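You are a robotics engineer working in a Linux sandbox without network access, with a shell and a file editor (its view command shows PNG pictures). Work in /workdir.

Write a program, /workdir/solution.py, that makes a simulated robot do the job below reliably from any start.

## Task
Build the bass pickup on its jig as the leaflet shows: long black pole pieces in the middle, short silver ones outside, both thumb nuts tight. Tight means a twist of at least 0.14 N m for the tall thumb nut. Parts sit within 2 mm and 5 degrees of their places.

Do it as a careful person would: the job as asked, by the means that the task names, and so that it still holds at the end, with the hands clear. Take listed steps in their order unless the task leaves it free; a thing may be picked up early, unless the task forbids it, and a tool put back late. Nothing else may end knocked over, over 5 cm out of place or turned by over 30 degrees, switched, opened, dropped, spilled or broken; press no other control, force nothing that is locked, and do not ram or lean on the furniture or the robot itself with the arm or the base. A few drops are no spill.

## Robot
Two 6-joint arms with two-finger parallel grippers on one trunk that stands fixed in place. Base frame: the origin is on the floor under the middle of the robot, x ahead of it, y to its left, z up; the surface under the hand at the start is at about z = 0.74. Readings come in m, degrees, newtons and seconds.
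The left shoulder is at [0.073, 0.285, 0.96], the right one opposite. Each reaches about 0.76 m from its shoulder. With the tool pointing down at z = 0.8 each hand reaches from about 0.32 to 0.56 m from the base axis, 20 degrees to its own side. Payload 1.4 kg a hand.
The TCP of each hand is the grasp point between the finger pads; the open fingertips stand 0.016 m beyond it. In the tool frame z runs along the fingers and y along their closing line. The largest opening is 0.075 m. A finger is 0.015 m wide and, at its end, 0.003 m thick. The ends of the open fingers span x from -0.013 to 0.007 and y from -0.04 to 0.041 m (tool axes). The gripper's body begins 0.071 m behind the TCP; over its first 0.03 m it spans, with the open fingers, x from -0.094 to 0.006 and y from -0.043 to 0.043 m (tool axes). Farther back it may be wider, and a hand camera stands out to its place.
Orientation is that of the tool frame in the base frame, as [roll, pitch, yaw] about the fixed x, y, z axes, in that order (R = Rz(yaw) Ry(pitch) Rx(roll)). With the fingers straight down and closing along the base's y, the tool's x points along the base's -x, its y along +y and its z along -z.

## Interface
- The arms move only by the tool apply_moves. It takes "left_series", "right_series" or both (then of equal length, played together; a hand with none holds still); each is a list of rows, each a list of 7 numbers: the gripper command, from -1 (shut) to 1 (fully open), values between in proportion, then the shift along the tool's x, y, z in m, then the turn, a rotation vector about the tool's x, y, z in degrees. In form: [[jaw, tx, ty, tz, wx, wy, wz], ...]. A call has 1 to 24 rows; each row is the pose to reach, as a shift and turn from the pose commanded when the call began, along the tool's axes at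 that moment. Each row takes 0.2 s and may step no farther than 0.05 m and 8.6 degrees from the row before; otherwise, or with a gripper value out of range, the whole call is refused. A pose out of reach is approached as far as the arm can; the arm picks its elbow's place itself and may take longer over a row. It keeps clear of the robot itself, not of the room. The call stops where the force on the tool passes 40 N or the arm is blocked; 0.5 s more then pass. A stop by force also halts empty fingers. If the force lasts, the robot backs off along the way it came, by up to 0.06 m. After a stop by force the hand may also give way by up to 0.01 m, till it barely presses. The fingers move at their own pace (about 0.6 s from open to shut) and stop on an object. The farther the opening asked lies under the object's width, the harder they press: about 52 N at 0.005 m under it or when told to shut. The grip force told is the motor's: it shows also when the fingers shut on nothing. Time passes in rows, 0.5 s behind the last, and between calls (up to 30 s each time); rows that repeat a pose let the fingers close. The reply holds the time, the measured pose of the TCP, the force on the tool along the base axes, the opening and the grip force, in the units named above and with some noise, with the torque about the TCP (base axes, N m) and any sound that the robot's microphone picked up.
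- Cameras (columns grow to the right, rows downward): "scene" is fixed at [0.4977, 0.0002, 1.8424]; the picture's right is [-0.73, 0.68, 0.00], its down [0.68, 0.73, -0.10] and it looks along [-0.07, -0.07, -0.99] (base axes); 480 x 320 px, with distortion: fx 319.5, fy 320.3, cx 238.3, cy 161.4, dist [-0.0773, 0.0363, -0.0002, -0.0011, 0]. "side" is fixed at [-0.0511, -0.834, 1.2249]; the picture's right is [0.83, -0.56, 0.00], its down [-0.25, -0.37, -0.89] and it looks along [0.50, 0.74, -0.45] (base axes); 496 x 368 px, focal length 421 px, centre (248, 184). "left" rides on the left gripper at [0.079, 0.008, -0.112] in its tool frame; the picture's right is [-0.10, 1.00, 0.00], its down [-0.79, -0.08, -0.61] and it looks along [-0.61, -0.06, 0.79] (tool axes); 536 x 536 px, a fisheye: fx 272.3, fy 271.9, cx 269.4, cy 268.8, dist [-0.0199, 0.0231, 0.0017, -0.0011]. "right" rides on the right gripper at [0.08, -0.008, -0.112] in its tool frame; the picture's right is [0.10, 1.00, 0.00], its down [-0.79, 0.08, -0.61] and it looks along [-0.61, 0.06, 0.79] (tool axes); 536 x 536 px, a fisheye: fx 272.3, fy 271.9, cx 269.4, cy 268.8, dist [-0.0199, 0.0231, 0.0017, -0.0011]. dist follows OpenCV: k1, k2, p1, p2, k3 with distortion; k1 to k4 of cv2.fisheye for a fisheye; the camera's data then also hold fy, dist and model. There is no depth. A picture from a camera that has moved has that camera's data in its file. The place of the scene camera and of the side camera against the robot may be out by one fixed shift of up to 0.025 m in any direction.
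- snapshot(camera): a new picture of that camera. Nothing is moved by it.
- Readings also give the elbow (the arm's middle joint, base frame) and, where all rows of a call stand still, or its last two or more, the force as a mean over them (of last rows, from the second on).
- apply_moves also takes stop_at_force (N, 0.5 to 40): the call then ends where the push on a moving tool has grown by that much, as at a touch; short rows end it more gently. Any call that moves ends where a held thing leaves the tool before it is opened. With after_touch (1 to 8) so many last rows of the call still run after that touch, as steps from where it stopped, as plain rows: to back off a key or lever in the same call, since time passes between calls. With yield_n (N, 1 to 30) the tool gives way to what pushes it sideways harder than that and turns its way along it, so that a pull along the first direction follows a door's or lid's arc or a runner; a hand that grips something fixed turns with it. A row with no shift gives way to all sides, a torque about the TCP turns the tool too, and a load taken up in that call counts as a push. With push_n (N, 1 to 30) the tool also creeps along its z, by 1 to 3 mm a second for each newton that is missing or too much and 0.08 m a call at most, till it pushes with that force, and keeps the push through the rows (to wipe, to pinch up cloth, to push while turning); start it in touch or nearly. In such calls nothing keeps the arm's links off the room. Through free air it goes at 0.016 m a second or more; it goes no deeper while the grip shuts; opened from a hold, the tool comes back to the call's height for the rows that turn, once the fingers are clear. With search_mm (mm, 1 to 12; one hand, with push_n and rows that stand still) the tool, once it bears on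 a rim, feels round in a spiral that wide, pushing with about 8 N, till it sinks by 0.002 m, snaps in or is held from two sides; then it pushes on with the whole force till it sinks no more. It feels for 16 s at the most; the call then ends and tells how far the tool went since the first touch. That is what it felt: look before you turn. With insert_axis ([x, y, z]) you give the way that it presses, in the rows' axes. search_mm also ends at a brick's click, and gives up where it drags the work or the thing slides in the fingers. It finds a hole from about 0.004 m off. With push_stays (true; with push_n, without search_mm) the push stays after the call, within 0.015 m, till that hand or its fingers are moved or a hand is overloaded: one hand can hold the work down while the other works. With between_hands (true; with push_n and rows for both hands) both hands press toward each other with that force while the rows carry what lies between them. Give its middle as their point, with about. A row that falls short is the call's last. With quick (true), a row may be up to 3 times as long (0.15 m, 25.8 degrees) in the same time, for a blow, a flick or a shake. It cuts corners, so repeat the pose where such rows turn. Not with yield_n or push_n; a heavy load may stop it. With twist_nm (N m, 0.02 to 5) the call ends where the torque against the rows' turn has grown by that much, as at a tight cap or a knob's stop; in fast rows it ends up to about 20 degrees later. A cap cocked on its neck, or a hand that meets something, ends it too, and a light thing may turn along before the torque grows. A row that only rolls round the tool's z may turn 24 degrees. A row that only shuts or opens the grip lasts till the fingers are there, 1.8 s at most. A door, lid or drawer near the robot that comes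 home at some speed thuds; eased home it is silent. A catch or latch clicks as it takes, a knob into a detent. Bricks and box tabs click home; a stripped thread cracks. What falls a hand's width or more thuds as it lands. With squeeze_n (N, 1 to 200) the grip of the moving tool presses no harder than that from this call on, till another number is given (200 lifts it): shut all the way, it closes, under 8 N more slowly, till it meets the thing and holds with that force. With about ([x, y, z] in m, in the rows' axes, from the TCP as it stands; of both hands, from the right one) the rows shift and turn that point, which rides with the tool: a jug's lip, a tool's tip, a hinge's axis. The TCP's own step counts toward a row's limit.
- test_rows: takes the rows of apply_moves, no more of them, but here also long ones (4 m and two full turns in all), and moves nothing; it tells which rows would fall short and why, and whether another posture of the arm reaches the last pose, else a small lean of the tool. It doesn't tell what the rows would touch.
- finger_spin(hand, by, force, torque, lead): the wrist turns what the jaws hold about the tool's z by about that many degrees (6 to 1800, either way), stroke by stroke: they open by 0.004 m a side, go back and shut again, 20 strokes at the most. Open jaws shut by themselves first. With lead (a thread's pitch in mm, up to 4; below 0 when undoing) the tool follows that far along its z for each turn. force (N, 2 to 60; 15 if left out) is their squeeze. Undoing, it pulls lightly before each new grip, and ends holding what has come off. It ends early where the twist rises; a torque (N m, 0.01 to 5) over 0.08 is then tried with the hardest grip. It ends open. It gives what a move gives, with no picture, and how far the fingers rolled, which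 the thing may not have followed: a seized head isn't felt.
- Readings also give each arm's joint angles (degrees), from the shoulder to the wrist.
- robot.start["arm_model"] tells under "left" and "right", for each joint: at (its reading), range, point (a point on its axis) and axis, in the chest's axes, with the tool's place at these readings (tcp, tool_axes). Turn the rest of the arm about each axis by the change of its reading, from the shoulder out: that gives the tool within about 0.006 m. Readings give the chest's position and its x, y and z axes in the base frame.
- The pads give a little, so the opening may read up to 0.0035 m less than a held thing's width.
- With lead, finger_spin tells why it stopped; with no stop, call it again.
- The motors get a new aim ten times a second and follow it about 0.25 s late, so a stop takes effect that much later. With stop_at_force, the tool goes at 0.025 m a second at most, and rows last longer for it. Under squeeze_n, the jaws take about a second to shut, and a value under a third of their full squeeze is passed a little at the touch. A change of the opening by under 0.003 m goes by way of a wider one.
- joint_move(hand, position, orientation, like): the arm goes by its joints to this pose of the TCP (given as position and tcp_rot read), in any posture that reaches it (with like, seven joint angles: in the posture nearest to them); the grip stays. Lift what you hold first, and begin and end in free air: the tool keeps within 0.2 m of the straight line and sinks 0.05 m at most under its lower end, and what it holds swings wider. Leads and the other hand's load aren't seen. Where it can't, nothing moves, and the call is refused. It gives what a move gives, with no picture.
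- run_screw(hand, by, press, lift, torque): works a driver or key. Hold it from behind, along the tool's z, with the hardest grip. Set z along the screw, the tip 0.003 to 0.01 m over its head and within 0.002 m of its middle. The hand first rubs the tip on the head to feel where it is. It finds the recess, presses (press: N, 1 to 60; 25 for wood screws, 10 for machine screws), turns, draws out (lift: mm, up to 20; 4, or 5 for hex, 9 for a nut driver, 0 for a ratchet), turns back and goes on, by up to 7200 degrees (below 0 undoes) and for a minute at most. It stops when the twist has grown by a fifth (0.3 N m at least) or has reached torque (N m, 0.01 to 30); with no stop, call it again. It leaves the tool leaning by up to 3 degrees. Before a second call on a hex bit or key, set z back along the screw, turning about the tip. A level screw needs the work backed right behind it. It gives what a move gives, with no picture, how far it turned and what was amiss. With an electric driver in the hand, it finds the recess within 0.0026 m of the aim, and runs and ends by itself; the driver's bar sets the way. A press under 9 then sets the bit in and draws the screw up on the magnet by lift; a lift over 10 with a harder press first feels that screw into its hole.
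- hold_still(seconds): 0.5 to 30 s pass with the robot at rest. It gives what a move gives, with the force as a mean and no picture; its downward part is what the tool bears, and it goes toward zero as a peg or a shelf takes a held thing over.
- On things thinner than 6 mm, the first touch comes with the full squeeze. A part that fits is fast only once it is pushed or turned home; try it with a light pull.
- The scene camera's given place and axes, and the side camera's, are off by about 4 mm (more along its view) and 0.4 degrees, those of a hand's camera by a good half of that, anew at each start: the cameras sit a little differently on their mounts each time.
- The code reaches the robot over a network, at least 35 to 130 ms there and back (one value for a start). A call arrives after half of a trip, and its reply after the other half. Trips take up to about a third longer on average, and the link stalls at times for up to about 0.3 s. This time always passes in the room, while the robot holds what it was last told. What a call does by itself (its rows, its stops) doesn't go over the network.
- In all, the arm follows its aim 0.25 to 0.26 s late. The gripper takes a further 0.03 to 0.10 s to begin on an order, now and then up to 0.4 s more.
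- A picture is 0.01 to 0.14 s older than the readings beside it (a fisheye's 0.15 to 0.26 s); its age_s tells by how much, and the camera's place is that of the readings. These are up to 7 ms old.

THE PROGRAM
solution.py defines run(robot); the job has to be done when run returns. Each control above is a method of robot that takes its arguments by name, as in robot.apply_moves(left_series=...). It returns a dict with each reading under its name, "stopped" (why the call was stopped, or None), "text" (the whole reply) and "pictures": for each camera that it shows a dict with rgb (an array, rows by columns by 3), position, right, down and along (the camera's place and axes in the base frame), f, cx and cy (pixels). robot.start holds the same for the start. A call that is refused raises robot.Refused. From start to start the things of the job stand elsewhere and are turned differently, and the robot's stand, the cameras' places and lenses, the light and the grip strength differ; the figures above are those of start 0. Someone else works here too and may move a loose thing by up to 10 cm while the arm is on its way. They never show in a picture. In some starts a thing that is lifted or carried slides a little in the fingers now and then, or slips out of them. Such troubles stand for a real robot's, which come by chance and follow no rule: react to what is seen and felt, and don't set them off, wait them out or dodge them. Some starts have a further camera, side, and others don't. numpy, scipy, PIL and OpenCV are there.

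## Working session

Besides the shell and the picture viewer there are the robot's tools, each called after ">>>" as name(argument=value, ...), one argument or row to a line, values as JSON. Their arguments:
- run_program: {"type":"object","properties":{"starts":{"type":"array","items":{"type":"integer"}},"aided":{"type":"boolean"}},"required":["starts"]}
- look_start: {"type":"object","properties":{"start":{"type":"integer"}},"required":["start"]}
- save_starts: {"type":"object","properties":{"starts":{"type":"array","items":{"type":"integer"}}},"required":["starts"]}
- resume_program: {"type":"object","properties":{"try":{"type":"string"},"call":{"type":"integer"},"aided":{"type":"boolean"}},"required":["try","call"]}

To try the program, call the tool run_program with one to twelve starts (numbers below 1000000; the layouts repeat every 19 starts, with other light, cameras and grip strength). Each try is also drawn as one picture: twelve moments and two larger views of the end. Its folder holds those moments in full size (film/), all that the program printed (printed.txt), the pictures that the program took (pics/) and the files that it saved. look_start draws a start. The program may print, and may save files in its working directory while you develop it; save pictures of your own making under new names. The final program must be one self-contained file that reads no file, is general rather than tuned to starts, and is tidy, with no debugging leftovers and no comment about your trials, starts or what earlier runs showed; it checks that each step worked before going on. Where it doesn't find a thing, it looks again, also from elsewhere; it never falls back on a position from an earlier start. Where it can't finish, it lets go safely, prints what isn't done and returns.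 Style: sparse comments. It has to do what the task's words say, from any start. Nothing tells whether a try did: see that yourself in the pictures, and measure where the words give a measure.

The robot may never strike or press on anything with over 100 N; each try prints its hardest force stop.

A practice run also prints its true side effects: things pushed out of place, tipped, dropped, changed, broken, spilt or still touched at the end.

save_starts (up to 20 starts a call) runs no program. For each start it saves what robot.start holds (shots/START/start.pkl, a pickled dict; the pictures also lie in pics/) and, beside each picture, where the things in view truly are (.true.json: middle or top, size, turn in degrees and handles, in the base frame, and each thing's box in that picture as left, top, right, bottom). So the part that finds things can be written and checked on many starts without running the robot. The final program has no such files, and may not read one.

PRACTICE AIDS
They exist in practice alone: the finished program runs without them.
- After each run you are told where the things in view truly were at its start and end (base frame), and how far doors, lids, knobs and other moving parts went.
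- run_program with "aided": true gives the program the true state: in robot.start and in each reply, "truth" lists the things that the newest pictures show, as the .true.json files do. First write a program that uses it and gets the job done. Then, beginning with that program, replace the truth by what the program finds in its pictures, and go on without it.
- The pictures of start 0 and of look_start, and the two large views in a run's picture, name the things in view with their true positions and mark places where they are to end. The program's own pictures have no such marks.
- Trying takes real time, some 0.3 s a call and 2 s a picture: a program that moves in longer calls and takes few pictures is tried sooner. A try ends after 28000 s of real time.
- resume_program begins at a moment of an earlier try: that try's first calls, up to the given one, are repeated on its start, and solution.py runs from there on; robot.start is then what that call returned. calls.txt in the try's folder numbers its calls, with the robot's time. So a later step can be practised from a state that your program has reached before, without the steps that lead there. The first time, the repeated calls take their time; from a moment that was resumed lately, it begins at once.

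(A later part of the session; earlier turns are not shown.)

```bash
cd /workdir; cat src/e_arm.py src/f_plan.py
```

```text
# ---------------------------------------------------------------- the arms

LOWEST = np.array([-148, -88, 30, -88, 2, -118.0])
HIGHEST = np.array([173, 118, 175, 88, 178, 118.0])
WRIST = np.array([[0, 0, 1.0], [0, 1, 0], [-1, 0, 0]])
LINKS = [(0.02, 0, 0), (0, 0, 0.264), (0.245, 0, 0.06), (0.074, 0, 0), (0, 0, 0), (0.1663, 0, -0.044)]
BACKLASH = np.array([0.16, 0.04, 0.02, 0.02, 0.08, 0.1])
FRICTION = np.array([0.4, 1.0, 0.9, 0.6, 0.5, 0.6])
NUDGE_ERROR = np.array([0.06, 0.1, 0.15, 0.08, 0.08, 0.1])
# What to expect, and how surely: each joint's offset, its give under load and its backlash, then the shoulder's pose.
ARM_ERRORS = np.array([np.r_[0, 0.5, -0.6, 0.5, 0, 0, 0, -0.7, -0.5, -6.4, -1, 0, np.zeros(10), -0.74, 0],
                       np.r_[0.5, 0.6, 0.6, 2.4, 1.7, 2.4, 0.01, 0.5, 1, 1.7, 2, 1, BACKLASH, 20, 20, 20, 0.25, 0.3, 0.01]])
SUBSETS = np.array(list(itertools.product((0, 1), repeat=6)), float)


def shoulder(side):
    return np.array([0.06, -0.3 * side, 0.96])


def forward(side, q):
    """The tool's frame, and its twist for a degree of each joint."""
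    axes = np.array([(0, 0, side), (0, 1, 0), (0, 1, 0), (0, 1, 0), (0, 0, -side), (side, 0, 0)], float)
    R, p, lines = np.eye(3), shoulder(side), []
    for axis, angle, link in zip(axes, q - np.array([0, 0, 90, 0, 90, 0]), LINKS):
        lines.append(np.r_[p, R @ axis])
        R = R @ turn(axis * angle * DEG)
        p = p + R @ link
    R, lines = R @ WRIST, np.array(lines)
    return frame(p, R), np.c_[np.cross(lines[:, 3:], p - lines[:, :3]) @ R, lines[:, 3:] @ R].T * DEG


def inverse(side, T):
    """Joint angles for one or many tool frames. Out of reach, the elbow comes out straight."""
    R = T[..., :3, :3]
    w = T[..., :3, 3] - R @ [0.044, 0, 0.1663] - shoulder(side)
    a = np.arctan2(w[..., 1], w[..., 0])
    c, s = np.cos(a)[..., None], np.sin(a)[..., None]
    M = R @ WRIST.T
    ahead, across = c * M[..., 0, :] + s * M[..., 1, :], c * M[..., 1, :] - s * M[..., 0, :]
    pitch = np.arctan2(-M[..., 2, 0], ahead[..., 0])
    x, z = np.hypot(w[..., 0], w[..., 1]) - 0.02 - 0.074 * np.cos(pitch), w[..., 2] + 0.074 * np.sin(pitch)
    d, upper, lower = np.hypot(x, z), 0.264, np.hypot(0.245, 0.06)
    lift = np.pi / 2 - np.arctan2(z, x) - np.arccos(np.clip((upper ** 2 + d * d - lower ** 2) / (2 * upper * d), -1, 1))
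    elbow = np.arccos(np.clip((d * d - upper ** 2 - lower ** 2) / (2 * upper * lower), -1, 1)) + np.arctan2(0.06, 0.245)
    return np.stack([side * a, lift, elbow, pitch - lift - elbow + np.pi / 2,
                     np.pi / 2 - side * np.arcsin(np.clip(across[..., 0], -1, 1)),
                     side * np.arctan2(-across[..., 2], across[..., 1])], -1) / DEG


def downward(yaw, pitch=0.0):
    """Fingers down, closing level, their tips leaning toward the yaw by the pitch."""
    return rot("z", yaw) @ rot("y", 180 - pitch)


def read_pose(reply, name):
    return frame(reply[name + "_position"], Rotation.from_euler("xyz", reply[name + "_tcp_rot"], degrees=True).as_matrix())


class Mishap(Exception):
    """A step went wrong and is to be tried again."""


class Arm:
    """Moves in true places; its joint readings are off by errors that the world's filter follows."""

    def __init__(self, robot, world, name):
        self.robot, self.world, self.name, self.side = robot, world, name, SIDE[name]
        self.error = ARM_ERRORS[0].copy()
        self.at = world.allot(self, np.diag(ARM_ERRORS[1] ** 2))
        self.friction = np.array([FRICTION, FRICTION])
        self.q, self.held, self.hold, self.opening, self.mounted = None, None, None, 0.075, False
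        ahead = frame((0.43, -0.3 * self.side, 0.8), downward(0))
        self.locate(inverse(self.side, ahead))
        world.assume(self.pose, shifted(ahead, [1.5 * MM, 0, 0]), sigmas(1.4, 1.2, 1.4, 99, 99, 99))
        self.q = None
        self.take(robot.start)
        self.sent = self.q.copy()
        view = View(robot.start["pictures"][name])
        self.mount = Frame(world, inv(read_pose(robot.start, name)) @ view.T, spread(2.3, 2.3, 0.15, 0.15))
        self.mount.parent = self

    def correct(self, change):
        self.error = self.error + change
        self.locate(self.q)

    def locate(self, q):
        self.q = q
        by_error = np.c_[np.eye(6), np.diag(self.load(q)), np.eye(6)]
        at_shoulder = frame(shoulder(self.side))
        self.base = at_shoulder @ twist(self.error[18:] * UNITS) @ inv(at_shoulder)
        T, self.J = forward(self.side, q + by_error @ self.error[:18])
        self.T = self.base @ T
        self.pose = known(self.T)
        self.pose.H[:, self.at] = np.c_[self.J @ by_error, adjoint(inv(T) @ at_shoulder) * UNITS]

    def load(self, q):
        T, J = forward(self.side, q)
        return T[2, :3] @ (J[:3] + np.cross(J[3:].T, [0, 0, -0.1]).T) / DEG

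    def take(self, reply):
        self.reply, self.width = reply, reply[self.name + "_gripper_width"]
        q = np.array(reply[self.name + "_joint angles"], float)[[0, 1, 3, 4, 5, 6]]
        T, J = forward(self.side, q)
        weight = 1 / (np.array([0.1] * 3 + [0.04] * 3) * UNITS)
        A = J * weight[:, None]
        q += np.linalg.solve(A.T @ A + np.eye(6) / 0.04 ** 2, A.T @ (untwist(inv(T) @ read_pose(reply, self.name)) * weight))
        if self.q is not None:
            moved, P, i = q - self.q, self.world.P, np.arange(self.at.start, self.at.stop)
            self.error[12:18] = np.clip(self.error[12:18] - moved * (np.abs(moved) > 0.06), -BACKLASH, BACKLASH)
            keep = np.where(np.abs(moved) > 2 * BACKLASH + 0.1, 0, 0.8)
            P[i[12:18]] *= keep[:, None]
            P[:, i[12:18]] *= keep
            P[i[12:18], i[12:18]] += (0.3 * BACKLASH + 0.02) ** 2
            P[i[:6], i[:6]] += 0.006 ** 2 * (np.abs(moved) + np.abs(moved).mean())
        self.locate(q)

    def ideal(self, T):
        return inverse(self.side, inv(self.base) @ T)

    def angles(self, T):
        """The joint readings at which the tool truly is at T."""
        q = self.ideal(T)
        return q - self.error[:6] - self.error[6:12] * self.load(q)

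    def margin(self, T):
        q = self.ideal(T) - self.error[:6]
        return np.minimum(q - LOWEST, HIGHEST - q).min(-1)

    def call(self, series, **options):
        reply = self.robot.apply_moves(**{self.name + "_series": series}, **options)
        self.take(reply)
        if reply["stopped"]:
            self.sent = self.q.copy()
        return reply["stopped"]

    def send(self, rows, opening=None, **options):
        """Sends joint angles, a row for each. Gives the reason if the robot stopped."""
        self.opening = self.opening if opening is None else opening
        rows = np.clip(rows, LOWEST - [0, 0, 12, 0, 0, 0], HIGHEST)
        way = [self.sent]
        for q in rows:
            x = untwist(inv(forward(self.side, way[-1])[0]) @ forward(self.side, q)[0])
            size = max(norm(x[:3]) / 0.048, norm(x[3:]) / (8.4 * DEG))
            way += [q] if size < 1 else list(np.linspace(way[-1], q, int(np.abs(q - way[-1]).max() / 1.5) + 3)[1:])
        for i in range(1, len(way), 24):
            back = inv(forward(self.side, self.sent)[0])
            moves = [untwist(back @ forward(self.side, q)[0]) / np.array([1] * 3 + [DEG] * 3) for q in way[i:i + 24]]
            self.sent = way[i + len(moves) - 1]
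            stopped = self.call([[self.jaw(), *map(float, move)] for move in moves], **options)
            if stopped:
                return stopped

    def jaw(self):
        return float(np.clip(self.opening / 0.0375 - 1, -1, 1))

    def play(self, rows, opening=None, **options):
        stopped = self.send(rows, opening, **options)
        if stopped:
            raise Mishap(stopped.split(";")[0])

    def feel(self):
        """The robot's own spiral search for a hole, straight down."""
        self.call([[self.jaw(), 0, 0, 0, 0, 0, 0]] * 2, push_n=4, search_mm=3, insert_axis=[float(v) for v in -self.T[2, :3]])
        self.sent = self.q.copy()

    def steps(self, waypoints, speed=1.0):
        """Rows that lead through the waypoints, in steps that the robot takes."""
        way = np.array([self.sent, *waypoints])
        way = np.vstack([np.linspace(a, b, int(np.abs(b - a).max() / 3) + 2)[:-1] for a, b in zip(way, way[1:])] + [way[-1]])
        frames = [forward(self.side, q)[0] for q in way]
        x = np.array([untwist(inv(a) @ b) for a, b in zip(frames, frames[1:])])
        cost = np.maximum(np.linalg.norm(x[:, :3], axis=1) / 0.042, np.linalg.norm(x[:, 3:], axis=1) / (8 * DEG)) / speed
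        done = np.r_[0, np.cumsum(cost + 1e-9)]
        at = np.linspace(0, done[-1], int(done[-1]) + 2)[1:]
        return np.stack([np.interp(at, done, way[:, j]) for j in range(6)], 1)

    def drag(self, direction):
        """How far the command has to lead for the joints to move."""
        return np.where(direction > 0, self.friction[0], -self.friction[1]) * (direction != 0)

    def go(self, *frames, speed=1.0, opening=None):
        """Through the frames by the joints, leading each joint by its friction."""
        goals = [self.angles(T) for T in frames]
        rows = self.steps(goals, speed)
        last = goals[-1] - (goals[-2] if len(goals) > 1 else self.q)
        direction = np.sign(last) * (np.abs(last) > 0.3)
        lead = goals[-1] + self.drag(direction) * 0.85
        self.play([*rows[:-1], goals[-1], lead, lead, goals[-1]], opening)
        self.adapt(direction * (np.abs(last) > 2), goals[-1] - self.q, 0.3)

    def adapt(self, direction, short, rate):
        for k, sign in enumerate((1, -1)):
            change = np.clip(sign * short, -0.5, 0.5) * rate * (direction == sign)
            self.friction[k] = np.clip(self.friction[k] + change, 0.3 * FRICTION, 2.5 * FRICTION)

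    def line(self, T, speed=0.5, opening=None):
        x = untwist(inv(self.T) @ T)
        count = int(norm(x[:3]) / 0.015) + 1
        self.go(*[self.T @ twist(x * (i + 1) / count) for i in range(count)], speed=speed, opening=opening)

    def nudge(self, change):
        """Small joint moves: a short kick frees a joint from its friction for a moment."""
        direction = np.sign(change)
        change = change + (direction * BACKLASH + self.error[12:18]).clip(-2 * BACKLASH, 2 * BACKLASH) * (direction != 0)
        goal, drag, far = self.q + change, self.drag(direction), np.abs(change) > 0.55
        kick = np.where(far, goal + 0.85 * drag, self.q + drag + 2.5 * change)
        rows = [*self.steps([np.where(far, kick, self.q)])] * int(far.any())
        self.play([*rows, kick, goal, goal])
        self.adapt(direction * ~far, goal - self.q, 0.6)

    def best_nudge(self, miss, by_joint):
        """The joint moves that leave the least error, given that each moved joint lands a little off."""
        A = by_joint[None] * SUBSETS[:, None, :]
        size = (by_joint ** 2).sum(0)
        change = np.linalg.solve(A.transpose(0, 2, 1) @ A + np.diag(0.003 * size + 1e-6), (miss @ A)[..., None])[..., 0]
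        left = ((change @ by_joint.T - miss) ** 2).sum(1)
        scatter = SUBSETS * NUDGE_ERROR ** 2 + np.minimum(0.35 * np.abs(change), 0.2) ** 2
        k = np.argmin(left + 0.6 * scatter @ size)
        return change[k] * SUBSETS[k]

    def settle(self, T, tolerance, tries=6):
        """Nudges the tool to T, within tolerances in mm and degrees along the room's axes."""
        for _ in range(tries):
            weigh = np.kron(np.eye(2), self.T[:3, :3]) / (np.array(tolerance) * UNITS)[:, None]
            miss = weigh @ untwist(inv(self.T) @ T)
            change = self.best_nudge(miss, weigh @ self.J)
            if np.abs(miss).max() < 1 or not change.any():
                return
            self.nudge(change)

    def grip(self, opening, **options):
        self.play([self.sent] * 2, opening, **options)

    def view(self, picture=None):
        view = View(picture or self.robot.snapshot(camera=self.name)["pictures"][self.name])
        view.camera = lambda: self.mount.pose
        view.screens = [(Jaws(self.width), inv(self.mount.local))]
        return view

    def find_mount(self, view):
        """The fingers in the picture tell where the camera sits on the hand."""
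        seen = self.mount.pose.inv() @ self.pose
        before = self.world.cov(seen) + spread(0.25, 0.25, 0.05, 0.05)
        best = fit(view, Jaws(self.width), seen.T, before, tries=3000)
        self.mounted = best.quality > 0.6
        if self.mounted:
            self.world.learn(seen, before, best.pose, best.cov)


# ---------------------------------------------------------------- grips

FINGERTIPS = np.array([(x, 0, 15.5) for x in (6.5, -1)]) * MM
TRAVEL = 0.845
ROUND = ("long pole", "short pole", "nut")
ALL_ROUND = range(0, 360, 30)

# Where the fingers take a part, which ways they may close there, its width there, how high over its underside
# the fingertips stay, and how poor the grip is. A rough grip serves only to move the part on the table.
Style = collections.namedtuple("Style", "at yaws width tip cost")
ROUGH, IN_HOLES = 1.5, 4.0
STYLES = {
    "plate": [Style((39.5, 0), (0, 180), 34.5, 5.5, 0)] + [Style((39.5, y), ALL_ROUND, 2.5, 6, ROUGH) for y in (16, -16)],
    "spacer": [Style((0, 0), (0,), 8, 0.8, 0), Style((0, 0), (90,), 48, 0.8, 1)],
    "bar": [Style((0, 0), (0,), 21, 1, 0), Style((22, 0), (0, 180), 21, 1, ROUGH), Style((0, 0), (90,), 69, 1, 2)],
    "coil": [Style((0, 0), (0,), 20.7, 1.5, 0), Style((26, 0), (0, 180), 20.7, 1.5, ROUGH),
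             Style((0, 0), (90,), 47, 9, IN_HOLES)],
    "long pole": [Style((0, 0), (0,), 9.5, 16.5, 0)],
    "short pole": [Style((0, 0), (0,), 9.5, 14.5, 0)],
    "shell": [Style((0, 0), (0,), 59.1, 7, 0), Style((30, 0), (0, 180), 59.1, 4, ROUGH),
              Style((0, 16), (90, 270), 46.6, 18, IN_HOLES)],
    "nut": [Style((0, 0), (0,), 20, 20.5, 0)],
}
Hold = collections.namedtuple("Hold", "style pad G")
Grip = collections.namedtuple("Grip", "cost arm hold like opening")
Way = collections.namedtuple("Way", "cost take put")


def holds(kind):
    """The ways to hold a part; G is the tool in the part's frame, pad is the point of the tool that pinches."""
    pad = np.array([0.5 if kind in ROUND or kind == "plate" else 2.5, 0, 12]) * MM
    for style, pitch in itertools.product(STYLES[kind], range(-50, 66, 5)):
        for yaw in style.yaws:
            R = downward(yaw, pitch)
            rise = ((pad - FINGERTIPS) @ R[2]).max()
            yield Hold(style, pad, frame(np.array([*style.at, style.tip]) * MM + UP * rise - R @ pad, R))


def likenesses(kind):
    """The turns after which a part looks the same."""
    turns = [place(yaw=yaw) for yaw in range(0, 360, 15 if kind in ROUND else 180)]
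    flip = frame(2 * SHAPES[kind].middle, rot("x", 180))
    return np.array(turns + [flip @ T for T in turns if "pole" in kind])


def off_table(tools):
    """The tool frames, lifted where the fingertips would touch the table, and by how much."""
    lift = np.maximum(0, TABLE + 0.7 * MM - tools[..., 2, 3] - (tools[..., 2, :3] @ FINGERTIPS.T).min(-1))
    tools = tools.copy()
    tools[..., 2, 3] += lift
    return tools, lift


def hand_points(opening):
    """Points on the hand in the tool frame, and the room that each needs."""
    points = []
    for z, back, thick in ((15.5, -1, 2.6), (12, -5.5, 3.2), (8, -11, 3.9), (3, -15.5, 4.8), (-4, -22, 6), (-12, -29, 7.4),
                           (-26, -42, 13.5), (-42, -57, 20), (-56, -70, 27)):
        for share, side in itertools.product(np.linspace(0, 1, 3 if z > 5 else 6), (1, -1)):
            for y in (0, thick + (2.6 - thick) * share * 0.7):
                points.append((6.5 + (back - 6.5) * share, side * (opening / 2 + y), z, max(0, 4 - z) * 0.08))
    points += [(x, y, z, 6) for x in np.linspace(-94, 6, 6) for y in np.linspace(-47, 47, 6) for z in (-60, -100)]
    points += [(x, y, -112, 6) for x in (25, 45) for y in (-12, 12)] + [(80, y, -112, 20) for y in (-8, 8)]
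    points = np.array(points) * MM
    return points[:, :3], points[:, 3]


OPEN_HAND = hand_points(75)[0]


def room_for(points, need, things):
    """The least clearance, in mm, of points in the room from things given as (shape, frame)."""
    room = 0.03
    for shape, T in things:
        local = apply(inv(T), points)
        near = np.linalg.norm(local - shape.middle, axis=1) < shape.radius + 0.04
        if near.any():
            room = min(room, (shape.clearance(local[near]) - need[near]).min())
    return room / MM


def effort(arm, tools):
    """How ill the tool frames suit the arm; infinite where it can't come down to them."""
    tools, lift = off_table(tools)
    high = tools.copy()
    high[..., 2, 3] += 0.03
    margin = np.minimum(arm.margin(tools), arm.margin(high))
    pitch, roll = np.arcsin(np.clip(-tools[..., 2, 0], -1, 1)) / DEG, np.arcsin(np.clip(tools[..., 2, 1], -1, 1)) / DEG
    cost = (np.maximum(0, 18 - margin) / 12) ** 2 + ((pitch - 8) / 35) ** 2 + (roll / 25) ** 2
    return np.where((margin > 1) & (lift < 3 * MM) & (tools[..., 2, 2] < -0.35), cost, np.inf)


class Planner:
    """Finds grips that take one part from place to place."""

    def __init__(self, world, arms, thing):
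        self.arms, self.kind, self.shape = arms, thing.kind, thing.shape
        self.others = [(t.shape, t.T) for t in world.things if t is not thing]
        self.holds, self.likes = list(holds(thing.kind)), likenesses(thing.kind)
        self.G = self.likes @ np.array([hold.G for hold in self.holds])[:, None]
        self.costs = np.array([hold.style.cost for hold in self.holds])

    def efforts(self, arm, T, seated):
        cost = effort(arm, T @ self.G)
        if seated:
            cost[self.costs >= ROUGH] = np.inf
            if self.kind == "nut":
                cost = np.max([np.roll(cost, k, 1) for k in range(7)], 0)
        return cost

    def grip(self, arm, h, T, efforts, seated=False):
        """The best grip with this hold that has room, or None."""
        hold, best = self.holds[h], None
        in_holes = hold.style.cost == IN_HOLES
        for k in np.argsort(efforts):
            if efforts[k] >= (best.cost if best else np.inf):
                break
            tool = off_table(T @ self.G[h, k])[0]
            for gap in (3.7,) if in_holes else (2.5,) if seated else (7, 4.5, 3):
                opening = min(hold.style.width + 2 * gap, 75)
                points, need = hand_points(opening)
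                points = apply(tool, points)
                room = min(room_for(points + UP * 1.5 * MM, need, self.others),
                           room_for(points, need, [(self.shape, T)] * (not in_holes)) + 2,
                           (points[:, 2] - TABLE - need).min() / MM + 3.3)
                cost = efforts[k] + (max(0, 4 - room) / 2.5) ** 2 + (0 if seated else (7 - gap) / 5)
                if room > 0.8 and (not best or cost < best.cost):
                    best = Grip(cost, arm, hold, self.likes[k], opening * MM)
                if room >= 4:
                    break
        return best

    def grips(self, T, seated, count):
        """Some of the best grips at T."""
        found = []
        for arm in self.arms:
            efforts = self.efforts(arm, T, seated)
            order = [h for h in np.argsort(efforts.min(1) + self.costs) if efforts[h].min() < np.inf]
            found += itertools.islice(filter(None, (self.grip(arm, h, T, efforts[h], seated) for h in order)), count)
        return found

    def direct(self, T, goal, seated=True):
        """The best way from T to the goal without letting go, or None."""
        options, best = [], None
        for arm in self.arms:
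            here, there = self.efforts(arm, T, False), self.efforts(arm, goal, seated)
            bounds = here.min(1) + there.min(1) + self.costs
            options += [(bounds[h], arm, h, here[h], there[h]) for h in np.flatnonzero(bounds < np.inf)]
        for bound, arm, h, here, there in sorted(options, key=lambda option: option[0]):
            if best and bound >= best.cost:
                break
            take = self.grip(arm, h, T, here)
            put = take and self.grip(arm, h, goal, there, seated)
            if put and (not best or take.cost + put.cost + self.costs[h] < best.cost):
                best = Way(take.cost + put.cost + self.costs[h], take, put)
        return best

    def free_places(self):
        """Frames on the table where the part has room."""
        outline = self.shape.rims[::max(1, len(self.shape.rims) // 40), :3]
        places = np.array([frame((x, y, TABLE), rot("z", yaw)) for x in np.arange(0.26, 0.58, 0.025)
                           for y in np.arange(-0.45, 0.48, 0.025) for yaw in range(0, 1 if self.kind in ROUND else 180, 30)])
        points = np.einsum("vij,nj->vni", places[:, :3, :3], outline * [1, 1, 0]) + places[:, None, :3, 3]
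        room = np.full(len(places), 0.04)
        for shape, T in self.others:
            near = np.linalg.norm(places[:, :3, 3] - T[:3, 3], axis=1) < shape.radius + self.shape.radius + 0.05
            room[near] = np.minimum(room[near], shape.clearance(apply(inv(T), points[near] + UP * 3 * MM)).min(1, initial=1))
        return places[room > 0.014], (0.04 - room[room > 0.014]) * 40

    def least_effort(self, grips, places):
        costs = [effort(g.arm, places[:, None] @ self.likes @ g.hold.G).min(1) + g.cost + g.hold.style.cost for g in grips]
        return np.min(costs + [np.full(len(places), np.inf)], 0)

    def staged(self, T, goal):
        """A way to a place on the table from which there is a good one to the goal, as (cost, way, place), or None."""
        places, cost = self.free_places()
        cost = cost + self.least_effort(self.grips(T, False, 5), places) + self.least_effort(self.grips(goal, True, 4), places)
        cost += np.linalg.norm(places[:, :3, 3] - T[:3, 3], axis=1) * 2
        found = []
        for v in np.argsort(cost)[:30]:
            first = cost[v] < np.inf and len(found) < 4 and self.direct(T, places[v], False)
            second = first and self.direct(places[v], goal)
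            if second:
                found.append((first.cost + second.cost, first, places[v]))
        return min(found, key=lambda option: option[0], default=None)
```

```bash
cd /workdir; cat src/g_find.py src/h_job.py
```

```text
# ---------------------------------------------------------------- finding things

BENCH = (0.17, 0.80, -0.62, 0.68)
BEHIND = (0.62, 0.90, -0.5, 0.5)
GRID = (np.mgrid[:90, :90][::-1].reshape(2, -1).T + 0.5) / 90
SLID = spread(4, 0.2, 0.2, 5)
TIPPED = spread(4, 7, 9, 5)
LEANING = ("plate", "bar", "coil", "shell")

# How many there are, the least quality of a find, and bounds on its brightness and warmth against the table's.
Looks = collections.namedtuple("Looks", "count least bright warm")
ANY = (-9, 9)
LOOKS = {"leaflet": Looks(1, 0.3, ANY, ANY),
         "tray": Looks(1, 0.42, (-1.2, -0.15), (0.08, 9)),
         "rack": Looks(1, 0.42, (-1.2, -0.15), (0.08, 9)),
         "shell": Looks(1, 0.5, (-0.55, 9), (-0.15, 0.55)),
         "plate": Looks(1, 0.46, ANY, ANY),
         "coil": Looks(2, 0.46, (-9, -0.3), (-0.2, 0.4)),
         "spacer": Looks(2, 0.44, (-0.15, 9), (0.0, 0.65)),
         "nut": Looks(2, 0.45, ANY, (0.15, 9)),
         "bar": Looks(1, 0.45, (-0.8, -0.1), (-0.15, 0.1)),
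         "long pole": Looks(4, 0.38, (-9, -0.4), (-9, 0.25)),
         "short pole": Looks(4, 0.33, (-0.4, 9), (-9, 0.2))}
HOLDERS = {"spacer": "tray", "long pole": "rack", "short pole": "rack"}


def level_cov(T, xy, z, tilt, yaw):
    """A spread along the room's axes, for a frame that may lie on its side."""
    A = np.kron(np.eye(2), T[:3, :3].T)
    return A @ spread(xy, z, tilt, yaw) @ A.T


def around(point, radius):
    return point[0] - radius, point[0] + radius, point[1] - radius, point[1] + radius


def clear_part(view):
    """A mask of the picture without the hand."""
    rows, cols = view.rgb.shape[:2]
    uv = GRID * (cols, rows)
    jaws, T = view.screens[0]
    hidden = jaws.blocks(apply(inv(T), view.rays(uv) * 0.3), inv(T)[:3, 3], 2 * MM)
    mask = (view.within(uv, 8) & ~hidden).reshape(90, 90).astype(np.float32)
    return cv2.resize(cv2.erode(mask, np.ones((2, 2))), (cols, rows))


def clearness(view, shape, T):
    """How well the picture shows a shape at T."""
    seen = inv(view.camera().T) @ T
    eye = inv(seen)[:3, 3]
    share = len(Outline(view, shape, seen, view.screens).p) / max(1, len(shape.edges(eye)[0]))
    steep = (view.camera().T[2, 3] - T[2, 3]) / norm(eye)
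    return (share > (0.2 if shape.radius > 0.2 else 0.45)) * share * steep * (0.25 / max(norm(eye), 0.2)) ** 2


class Finder:
    """Looks for things in a set of pictures."""

    def __init__(self, world, views):
        self.world, self.views, self.doubts = world, views, []
        self.masks = [clear_part(view) for view in views]
        for thing in world.things:
            self.explain(thing)

    def explain(self, thing):
        """The edges of a known thing count for no other."""
        for view, mask in zip(self.views, self.masks):
            T = inv(view.camera().T) @ thing.T
            if thing.kind == "leaflet":
                rays = apply(inv(T), view.rays(GRID * mask.shape[::-1]) * 0.8)
                clear = ~thing.shape.blocks(rays, inv(T)[:3, 3], 6 * MM)
                mask *= cv2.resize(clear.reshape(90, 90).astype(np.float32), mask.shape[::-1]) ** 2
            for u, v in view.lens(apply(T, Outline(view, thing.shape, T).p)):
                cv2.circle(mask, (int(u + 0.5), int(v + 0.5)), 2, 0, -1)

    def weights(self, shape, T):
        return np.array([clearness(view, shape, T) for view in self.views])

    def settle(self, kind, pose, cov):
        """Adds a thing near the pose and fits it to the best pictures. Gives it and its mean quality."""
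        thing = self.world.add(kind, pose, cov)
        weights = self.weights(thing.shape, thing.T)
        order = [k for k in np.argsort(-weights)[:4] if weights[k] > max(0.05, 0.15 * weights.max())]
        quality = [self.world.observe(self.views[k], thing) for k in order]
        return thing, np.dot(quality, weights[order]) / (weights[order].sum() + 0.05)

    def rate(self, kind, pose, cov):
        with self.world.supposing():
            thing, quality = self.settle(kind, pose, cov)
            taken = any(overlap(thing, other) for other in self.world.things if other is not thing)
            taken |= any(kind == k and norm(thing.centre - p) < 0.015 for k, p in self.world.refuted)
            rests = apply(thing.T, thing.shape.rims[:, :3])[:, 2].min() > TABLE - 0.005 and abs(
                tilt_of(thing.T) - tilt_of(pose.T)) < 32
            return quality * (not taken and rests and self.coloured(thing)), kind, pose, cov

    def coloured(self, thing):
        return all(low < value < high for value, (low, high) in zip(self.colour(thing), LOOKS[thing.kind][2:]))

    def colour(self, thing):
        """The brightness of its top against the table's, and how much warmer it is."""
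        slab = max(thing.shape.slabs, key=lambda s: s.half.prod() * (s.z1 + 0.01))
        xy = slab.at + slab.half * np.array(list(itertools.product((-0.5, -0.2, 0.2, 0.5), repeat=2)))
        points = apply(thing.T, np.c_[xy, np.full(len(xy), slab.z1)]) if tilt_of(thing.T) < 45 else apply(
            thing.T, np.c_[xy / 2, np.linspace(0.2, 0.8, len(xy)) * slab.z1])
        a = np.linspace(0, 2 * np.pi, 40)
        ring = np.vstack([np.c_[thing.centre[:2] + (thing.shape.radius + r) * np.c_[np.cos(a), np.sin(a)], 0 * a + TABLE]
                          for r in (0.02, 0.05, 0.09)])
        found, weights = [], self.weights(thing.shape, thing.T)
        for k in np.argsort(-weights)[:3]:
            view = self.views[k]
            own, table = (view.lens(apply(inv(view.camera().T), p))[None] for p in (points, ring))
            own, table = np.median(view.sample(own)[0], 0), view.sample(table)[0][view.sample(table, self.masks[k])[0] > 0.5]
            if weights[k] > 0.05 and len(table) > 9:
                table = table[np.argsort(np.ptp(table, axis=1) / (table.mean(1) + 1) - table.mean(1) / 500)[:len(table) // 2]]
                ratio = np.log((own.clip(0) + 8) / (np.median(table, 0) + 8))
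                found.append((ratio.mean(), ratio[0] - ratio[2]))
        return np.median(found, 0) if found else np.zeros(2)

    def accept(self, options):
        quality, kind, *best = max(options, key=lambda option: option[0], default=(0, "nut"))
        if quality > LOOKS[kind].least:
            thing, _ = self.settle(kind, *best)
            self.explain(thing)
            for holder in self.world.all(HOLDERS.get(kind)):
                if holder.shape.slabs[0].distance(apply(inv(holder.T), thing.centre)[:2], holes=False) < 0:
                    thing.put(thing.pose, 0.0, holder)
            trace("  found", thing, quality, *self.colour(thing))
            return thing

    def missing(self, kind):
        return LOOKS[kind].count - len(self.world.all(kind))

    def search(self, kind, box=BENCH):
        options, least = [], LOOKS[kind].least
        for template in TEMPLATES[kind]:
            for score, T in template.spots(self.views, self.masks, box, self.missing(kind) + 3):
                options.append(self.rate(kind, known(T), level_cov(T, *((20, 1, 1, 3) if kind == "leaflet" else (3, 0.2, 0.2, 3)))))
                if kind in LEANING and options[-1][0] < 0.6:
                    leaning = self.rate(kind, known(raised(T, 7)), spread(6, 7, 12, 5))
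                    options[-1] = leaning if leaning[0] > options[-1][0] + 0.06 else options[-1]
                if sum(option[0] > least + 0.12 for option in options) >= self.missing(kind):
                    break
        while self.missing(kind) and self.accept(options):
            options = [self.rate(*option[1:]) if option[0] > least else option for option in options if self.missing(kind)]
        self.doubts += [(quality, kind, pose.T[:3, 3]) for quality, kind, pose, _ in options if quality > 0.2]

    def search_holders(self):
        for rack, hole in itertools.product(self.world.all("rack"), RACK_HOLES):
            self.accept([self.rate(kind, rack.pose @ place(*hole, 5), spread(0.5, 0.2, 1, 0.1))
                         for kind in ("long pole", "short pole") if self.missing(kind)])
        for tray, x in itertools.product(self.world.all("tray"), (32.5, -32.5)):
            if self.missing("spacer"):
                self.accept([self.rate("spacer", tray.pose @ place(x, 63.6, 14), spread(1.5, 0.3, 0.5, 2))])

    def search_all(self, kinds=LOOKS, box=BENCH):
        for kind in kinds:
            if kind in ("spacer", "long pole", "short pole"):
                self.search_holders()
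            if self.missing(kind):
                self.search(kind, BEHIND if kind == "leaflet" else box)


def overlap(a, b):
    """Whether the first thing lies where the second is."""
    high = a.shape.high
    p = apply(inv(b.T) @ a.T, np.array([(x, 0, z) for x in (-0.6, 0, 0.6) for z in (0.3, 0.7)]) * high)
    holes = b.kind == "rack"
    inside = [(s.distance(p[:, :2], holes) < 0) & (p[:, 2] > s.z0) & (p[:, 2] < s.z1) for s in b.shape.slabs]
    return np.any(inside, 0).mean() > 0.4


# ---------------------------------------------------------------- getting about and looking

# Where the left hand's camera looks at first: the spot (None for the jig), yaw, pitch and distance.
TOUR = [(None, -85, 0, 0.24), (None, 25, 0, 0.25), ((0.64, 0.22), 0, 15, 0.30), ((0.55, 0.5), 30, 0, 0.31),
        ((0.30, 0.36), 20, -20, 0.32), ((0.29, 0.1), -50, -20, 0.31)]
JIG_AREA = (0.33, 0.67, -0.22, 0.27)
SWEEP = [np.array([x, y * sign, TABLE]) for x, sign in ((0.29, 1), (0.47, -1), (0.65, 1)) for y in np.arange(-0.51, 0.52, 0.17)]


class Failure(Exception):
    """The job can't be finished."""


def bearing(arm, point):
    d = point - shoulder(arm.side)
    return np.arctan2(d[1], d[0]) / DEG


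class Bench:
    def __init__(self, robot):
        self.robot, self.world = robot, World()
        self.arms = [Arm(robot, self.world, name) for name in SIDE]
        self.jig, self.doubts, self.emptied = None, [], []

    def over(self, arm, T, height=TRAVEL):
        """A frame above T that the arm reaches, clear of the leaflet."""
        T = shifted(T, UP * max(0, height - T[2, 3]))
        inward = unit((shoulder(arm.side) - T[:3, 3]) * [1, 1, 0])
        nearer = (shifted(T, inward * step) for step in np.arange(0, 0.12, 0.005))
        return next((U for U in nearer if arm.margin(U) > 1 and self.before_leaflet(U)), T)

    def before_leaflet(self, T):
        return all(leaflet.shape.clearance(apply(inv(leaflet.T) @ T, OPEN_HAND)).min() > 0.025
                   for leaflet in self.world.all("leaflet"))

    def travel(self, arm, T, opening=None):
        """Up, across and down to T, once the other hand is out of the way."""
        for other in self.arms:
            if other is not arm and norm(other.T[:3, 3] - self.rest(other)[:3, 3]) > 0.05:
                self.park(other)
        self.cross(arm, T, opening)

    def cross(self, arm, T, opening=None):
        def high(U):
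            hanging = apply(U @ arm.held.local, arm.held.shape.rims[::20, :3]) if arm.held else np.zeros((0, 3))
            lowest = np.vstack([apply(U, OPEN_HAND), hanging])[:, 2].min()
            return self.over(arm, U, max(TRAVEL, U[2, 3] + TABLE + 0.08 - lowest))

        start, end = high(arm.T), high(T)
        between = [arm.base @ forward(arm.side, q)[0] for q in np.linspace(arm.ideal(start), arm.ideal(end), 8)[1:-1]]
        arm.go(start, *map(high, between), end, T, opening=opening)

    def rest(self, arm):
        return frame((0.2, -0.5 * arm.side, 0.95), downward(-50 * arm.side))

    def park(self, arm):
        self.cross(arm, self.rest(arm))

    def aimed(self, arm, point, yaw, pitch, distance, off=0.4):
        """The tool's frame that has the point in the free part of its camera's picture."""
        R = downward(yaw, pitch)
        return frame(point - R @ (arm.mount.local[:3, 3] + distance * np.array([-np.sin(off), 0, np.cos(off)])), R)

    def view_from(self, arm, spot, yaw, pitch, distance):
        for lean in range(pitch, 60, 3):
            T = self.aimed(arm, np.array([*spot[:2], TABLE]), yaw, lean, distance)
            if arm.margin(T) > 6:
                self.travel(arm, T)
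                break
        return arm.view()

    def views_of(self, point, distance, count=2):
        """The steepest pictures of the point that the hands can take, each from another side."""
        options, views, rays = [], [], []
        for arm, swing, pitch, off, more in itertools.product(
                self.arms, range(-100, 101, 25), range(-20, 61, 10), (0.1, 0.35), (0, 0.04, 0.1)):
            T = self.aimed(arm, point, bearing(arm, point) + swing, pitch, distance + more, off)
            if T[2, 3] > TRAVEL - 0.02 and arm.margin(T) > 6:
                ray = unit(apply(T, arm.mount.local[:3, 3]) - point)
                options.append((2 * (1 - ray[2]) + 5 * more, ray, arm, T))
        for _ in range(count):
            options.sort(key=lambda o: o[0] + sum(2 * max(0, 0.45 - norm(o[1] - ray)) for ray in rays)
                         + np.abs(o[2].ideal(o[3]) - o[2].q).max() / 600)
            for _, ray, arm, T in itertools.islice((o for o in options if self.before_leaflet(o[3])), 1):
                self.travel(arm, T, opening=0.075)
                views.append(self.world.keep(self.with_jig(arm.view())))
                rays.append(ray)
        return views

    def with_jig(self, view):
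        if clearness(view, self.jig.shape, self.jig.T) > 0.12:
            self.world.observe(view, self.jig, least=0.45)
        return view

    def find_jig(self, arm):
        for yaw, distance in ((25, 0.36), (60, 0.33), (0, 0.33)):
            view = self.view_from(arm, (0.47, -0.05 * arm.side), yaw * arm.side, 0, distance)
            for _, T in TEMPLATES["jig"][0].spots([view], [clear_part(view)], JIG_AREA, 2, 1.5):
                jig = self.jig or self.world.add("jig", known(T), spread(40, 0.3, 0.05, 8))
                if self.world.observe(view, jig, least=0.45, guess=inv(view.camera().T) @ T) > 0.45:
                    self.jig = jig
                    return view
                if not self.jig:
                    self.world.forget(jig)
        raise Failure("the jig is not to be seen")

    def survey(self):
        for arm in self.arms:
            arm.find_mount(arm.view(self.robot.start["pictures"][arm.name]))
        for arm in self.arms[::-1]:
            self.park(arm)
            if not arm.mounted:
                arm.find_mount(arm.view())
        views = []
        for arm in self.arms:
            views.append(self.world.keep(self.find_jig(arm)))
            for spot, yaw, pitch, distance in TOUR:
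                spot = np.array(spot) * [1, -arm.side] if spot else self.jig.centre
                views.append(self.world.keep(self.with_jig(self.view_from(arm, spot, -yaw * arm.side, pitch, distance))))
        finder = Finder(self.world, views)
        finder.search_all()
        self.doubts = sorted(finder.doubts, key=lambda doubt: -doubt[0])
        for kind in LOOKS:
            for point in self.likely(kind)[:2]:
                if kind != "leaflet" and finder.missing(kind):
                    self.search_at(point, kind)

    def likely(self, kind):
        """Places where a part that is missing may be."""
        holders = [holder.centre for holder in self.world.all(HOLDERS.get(kind))]
        return holders + [point for _, doubted, point in self.doubts if doubted == kind]

    def search_at(self, point, kind):
        self.doubts = [doubt for doubt in self.doubts if doubt[1] != kind or norm(doubt[2] - point) > 0.05]
        before = list(self.world.things)
        finder = Finder(self.world, self.views_of(np.array([*point[:2], TABLE + 0.01]), 0.22))
        finder.search_all([k for k in LOOKS if k != "leaflet"], around(point, 0.135))
        for thing in self.world.things:
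            thing.fresh = thing.fresh or thing not in before

    def loose(self, kind):
        return [thing for thing in self.world.all(kind) if not thing.seat]

    def find(self, kind):
        """The loose parts of a kind; looks until there is one."""
        lost = [point for quality, doubted, point in self.doubts if doubted == kind and quality >= 1]
        places = lost + self.emptied[:1] * (not lost) + self.likely(kind)[:5]
        start = places[0] if places else self.jig.centre
        for point in places + sorted(SWEEP, key=lambda p: norm(p - start)):
            if self.loose(kind):
                break
            self.search_at(point, kind)
        if not self.loose(kind):
            raise Failure("no " + kind + " is to be found")
        return self.loose(kind)

    def lose(self, thing, point):
        """The thing is not where it was thought to be, but may be near the point."""
        self.doubts = [(1.0, t.kind, point) for t in self.world.things if thing in (t, t.parent)] + self.doubts
        self.world.forget(thing)
```

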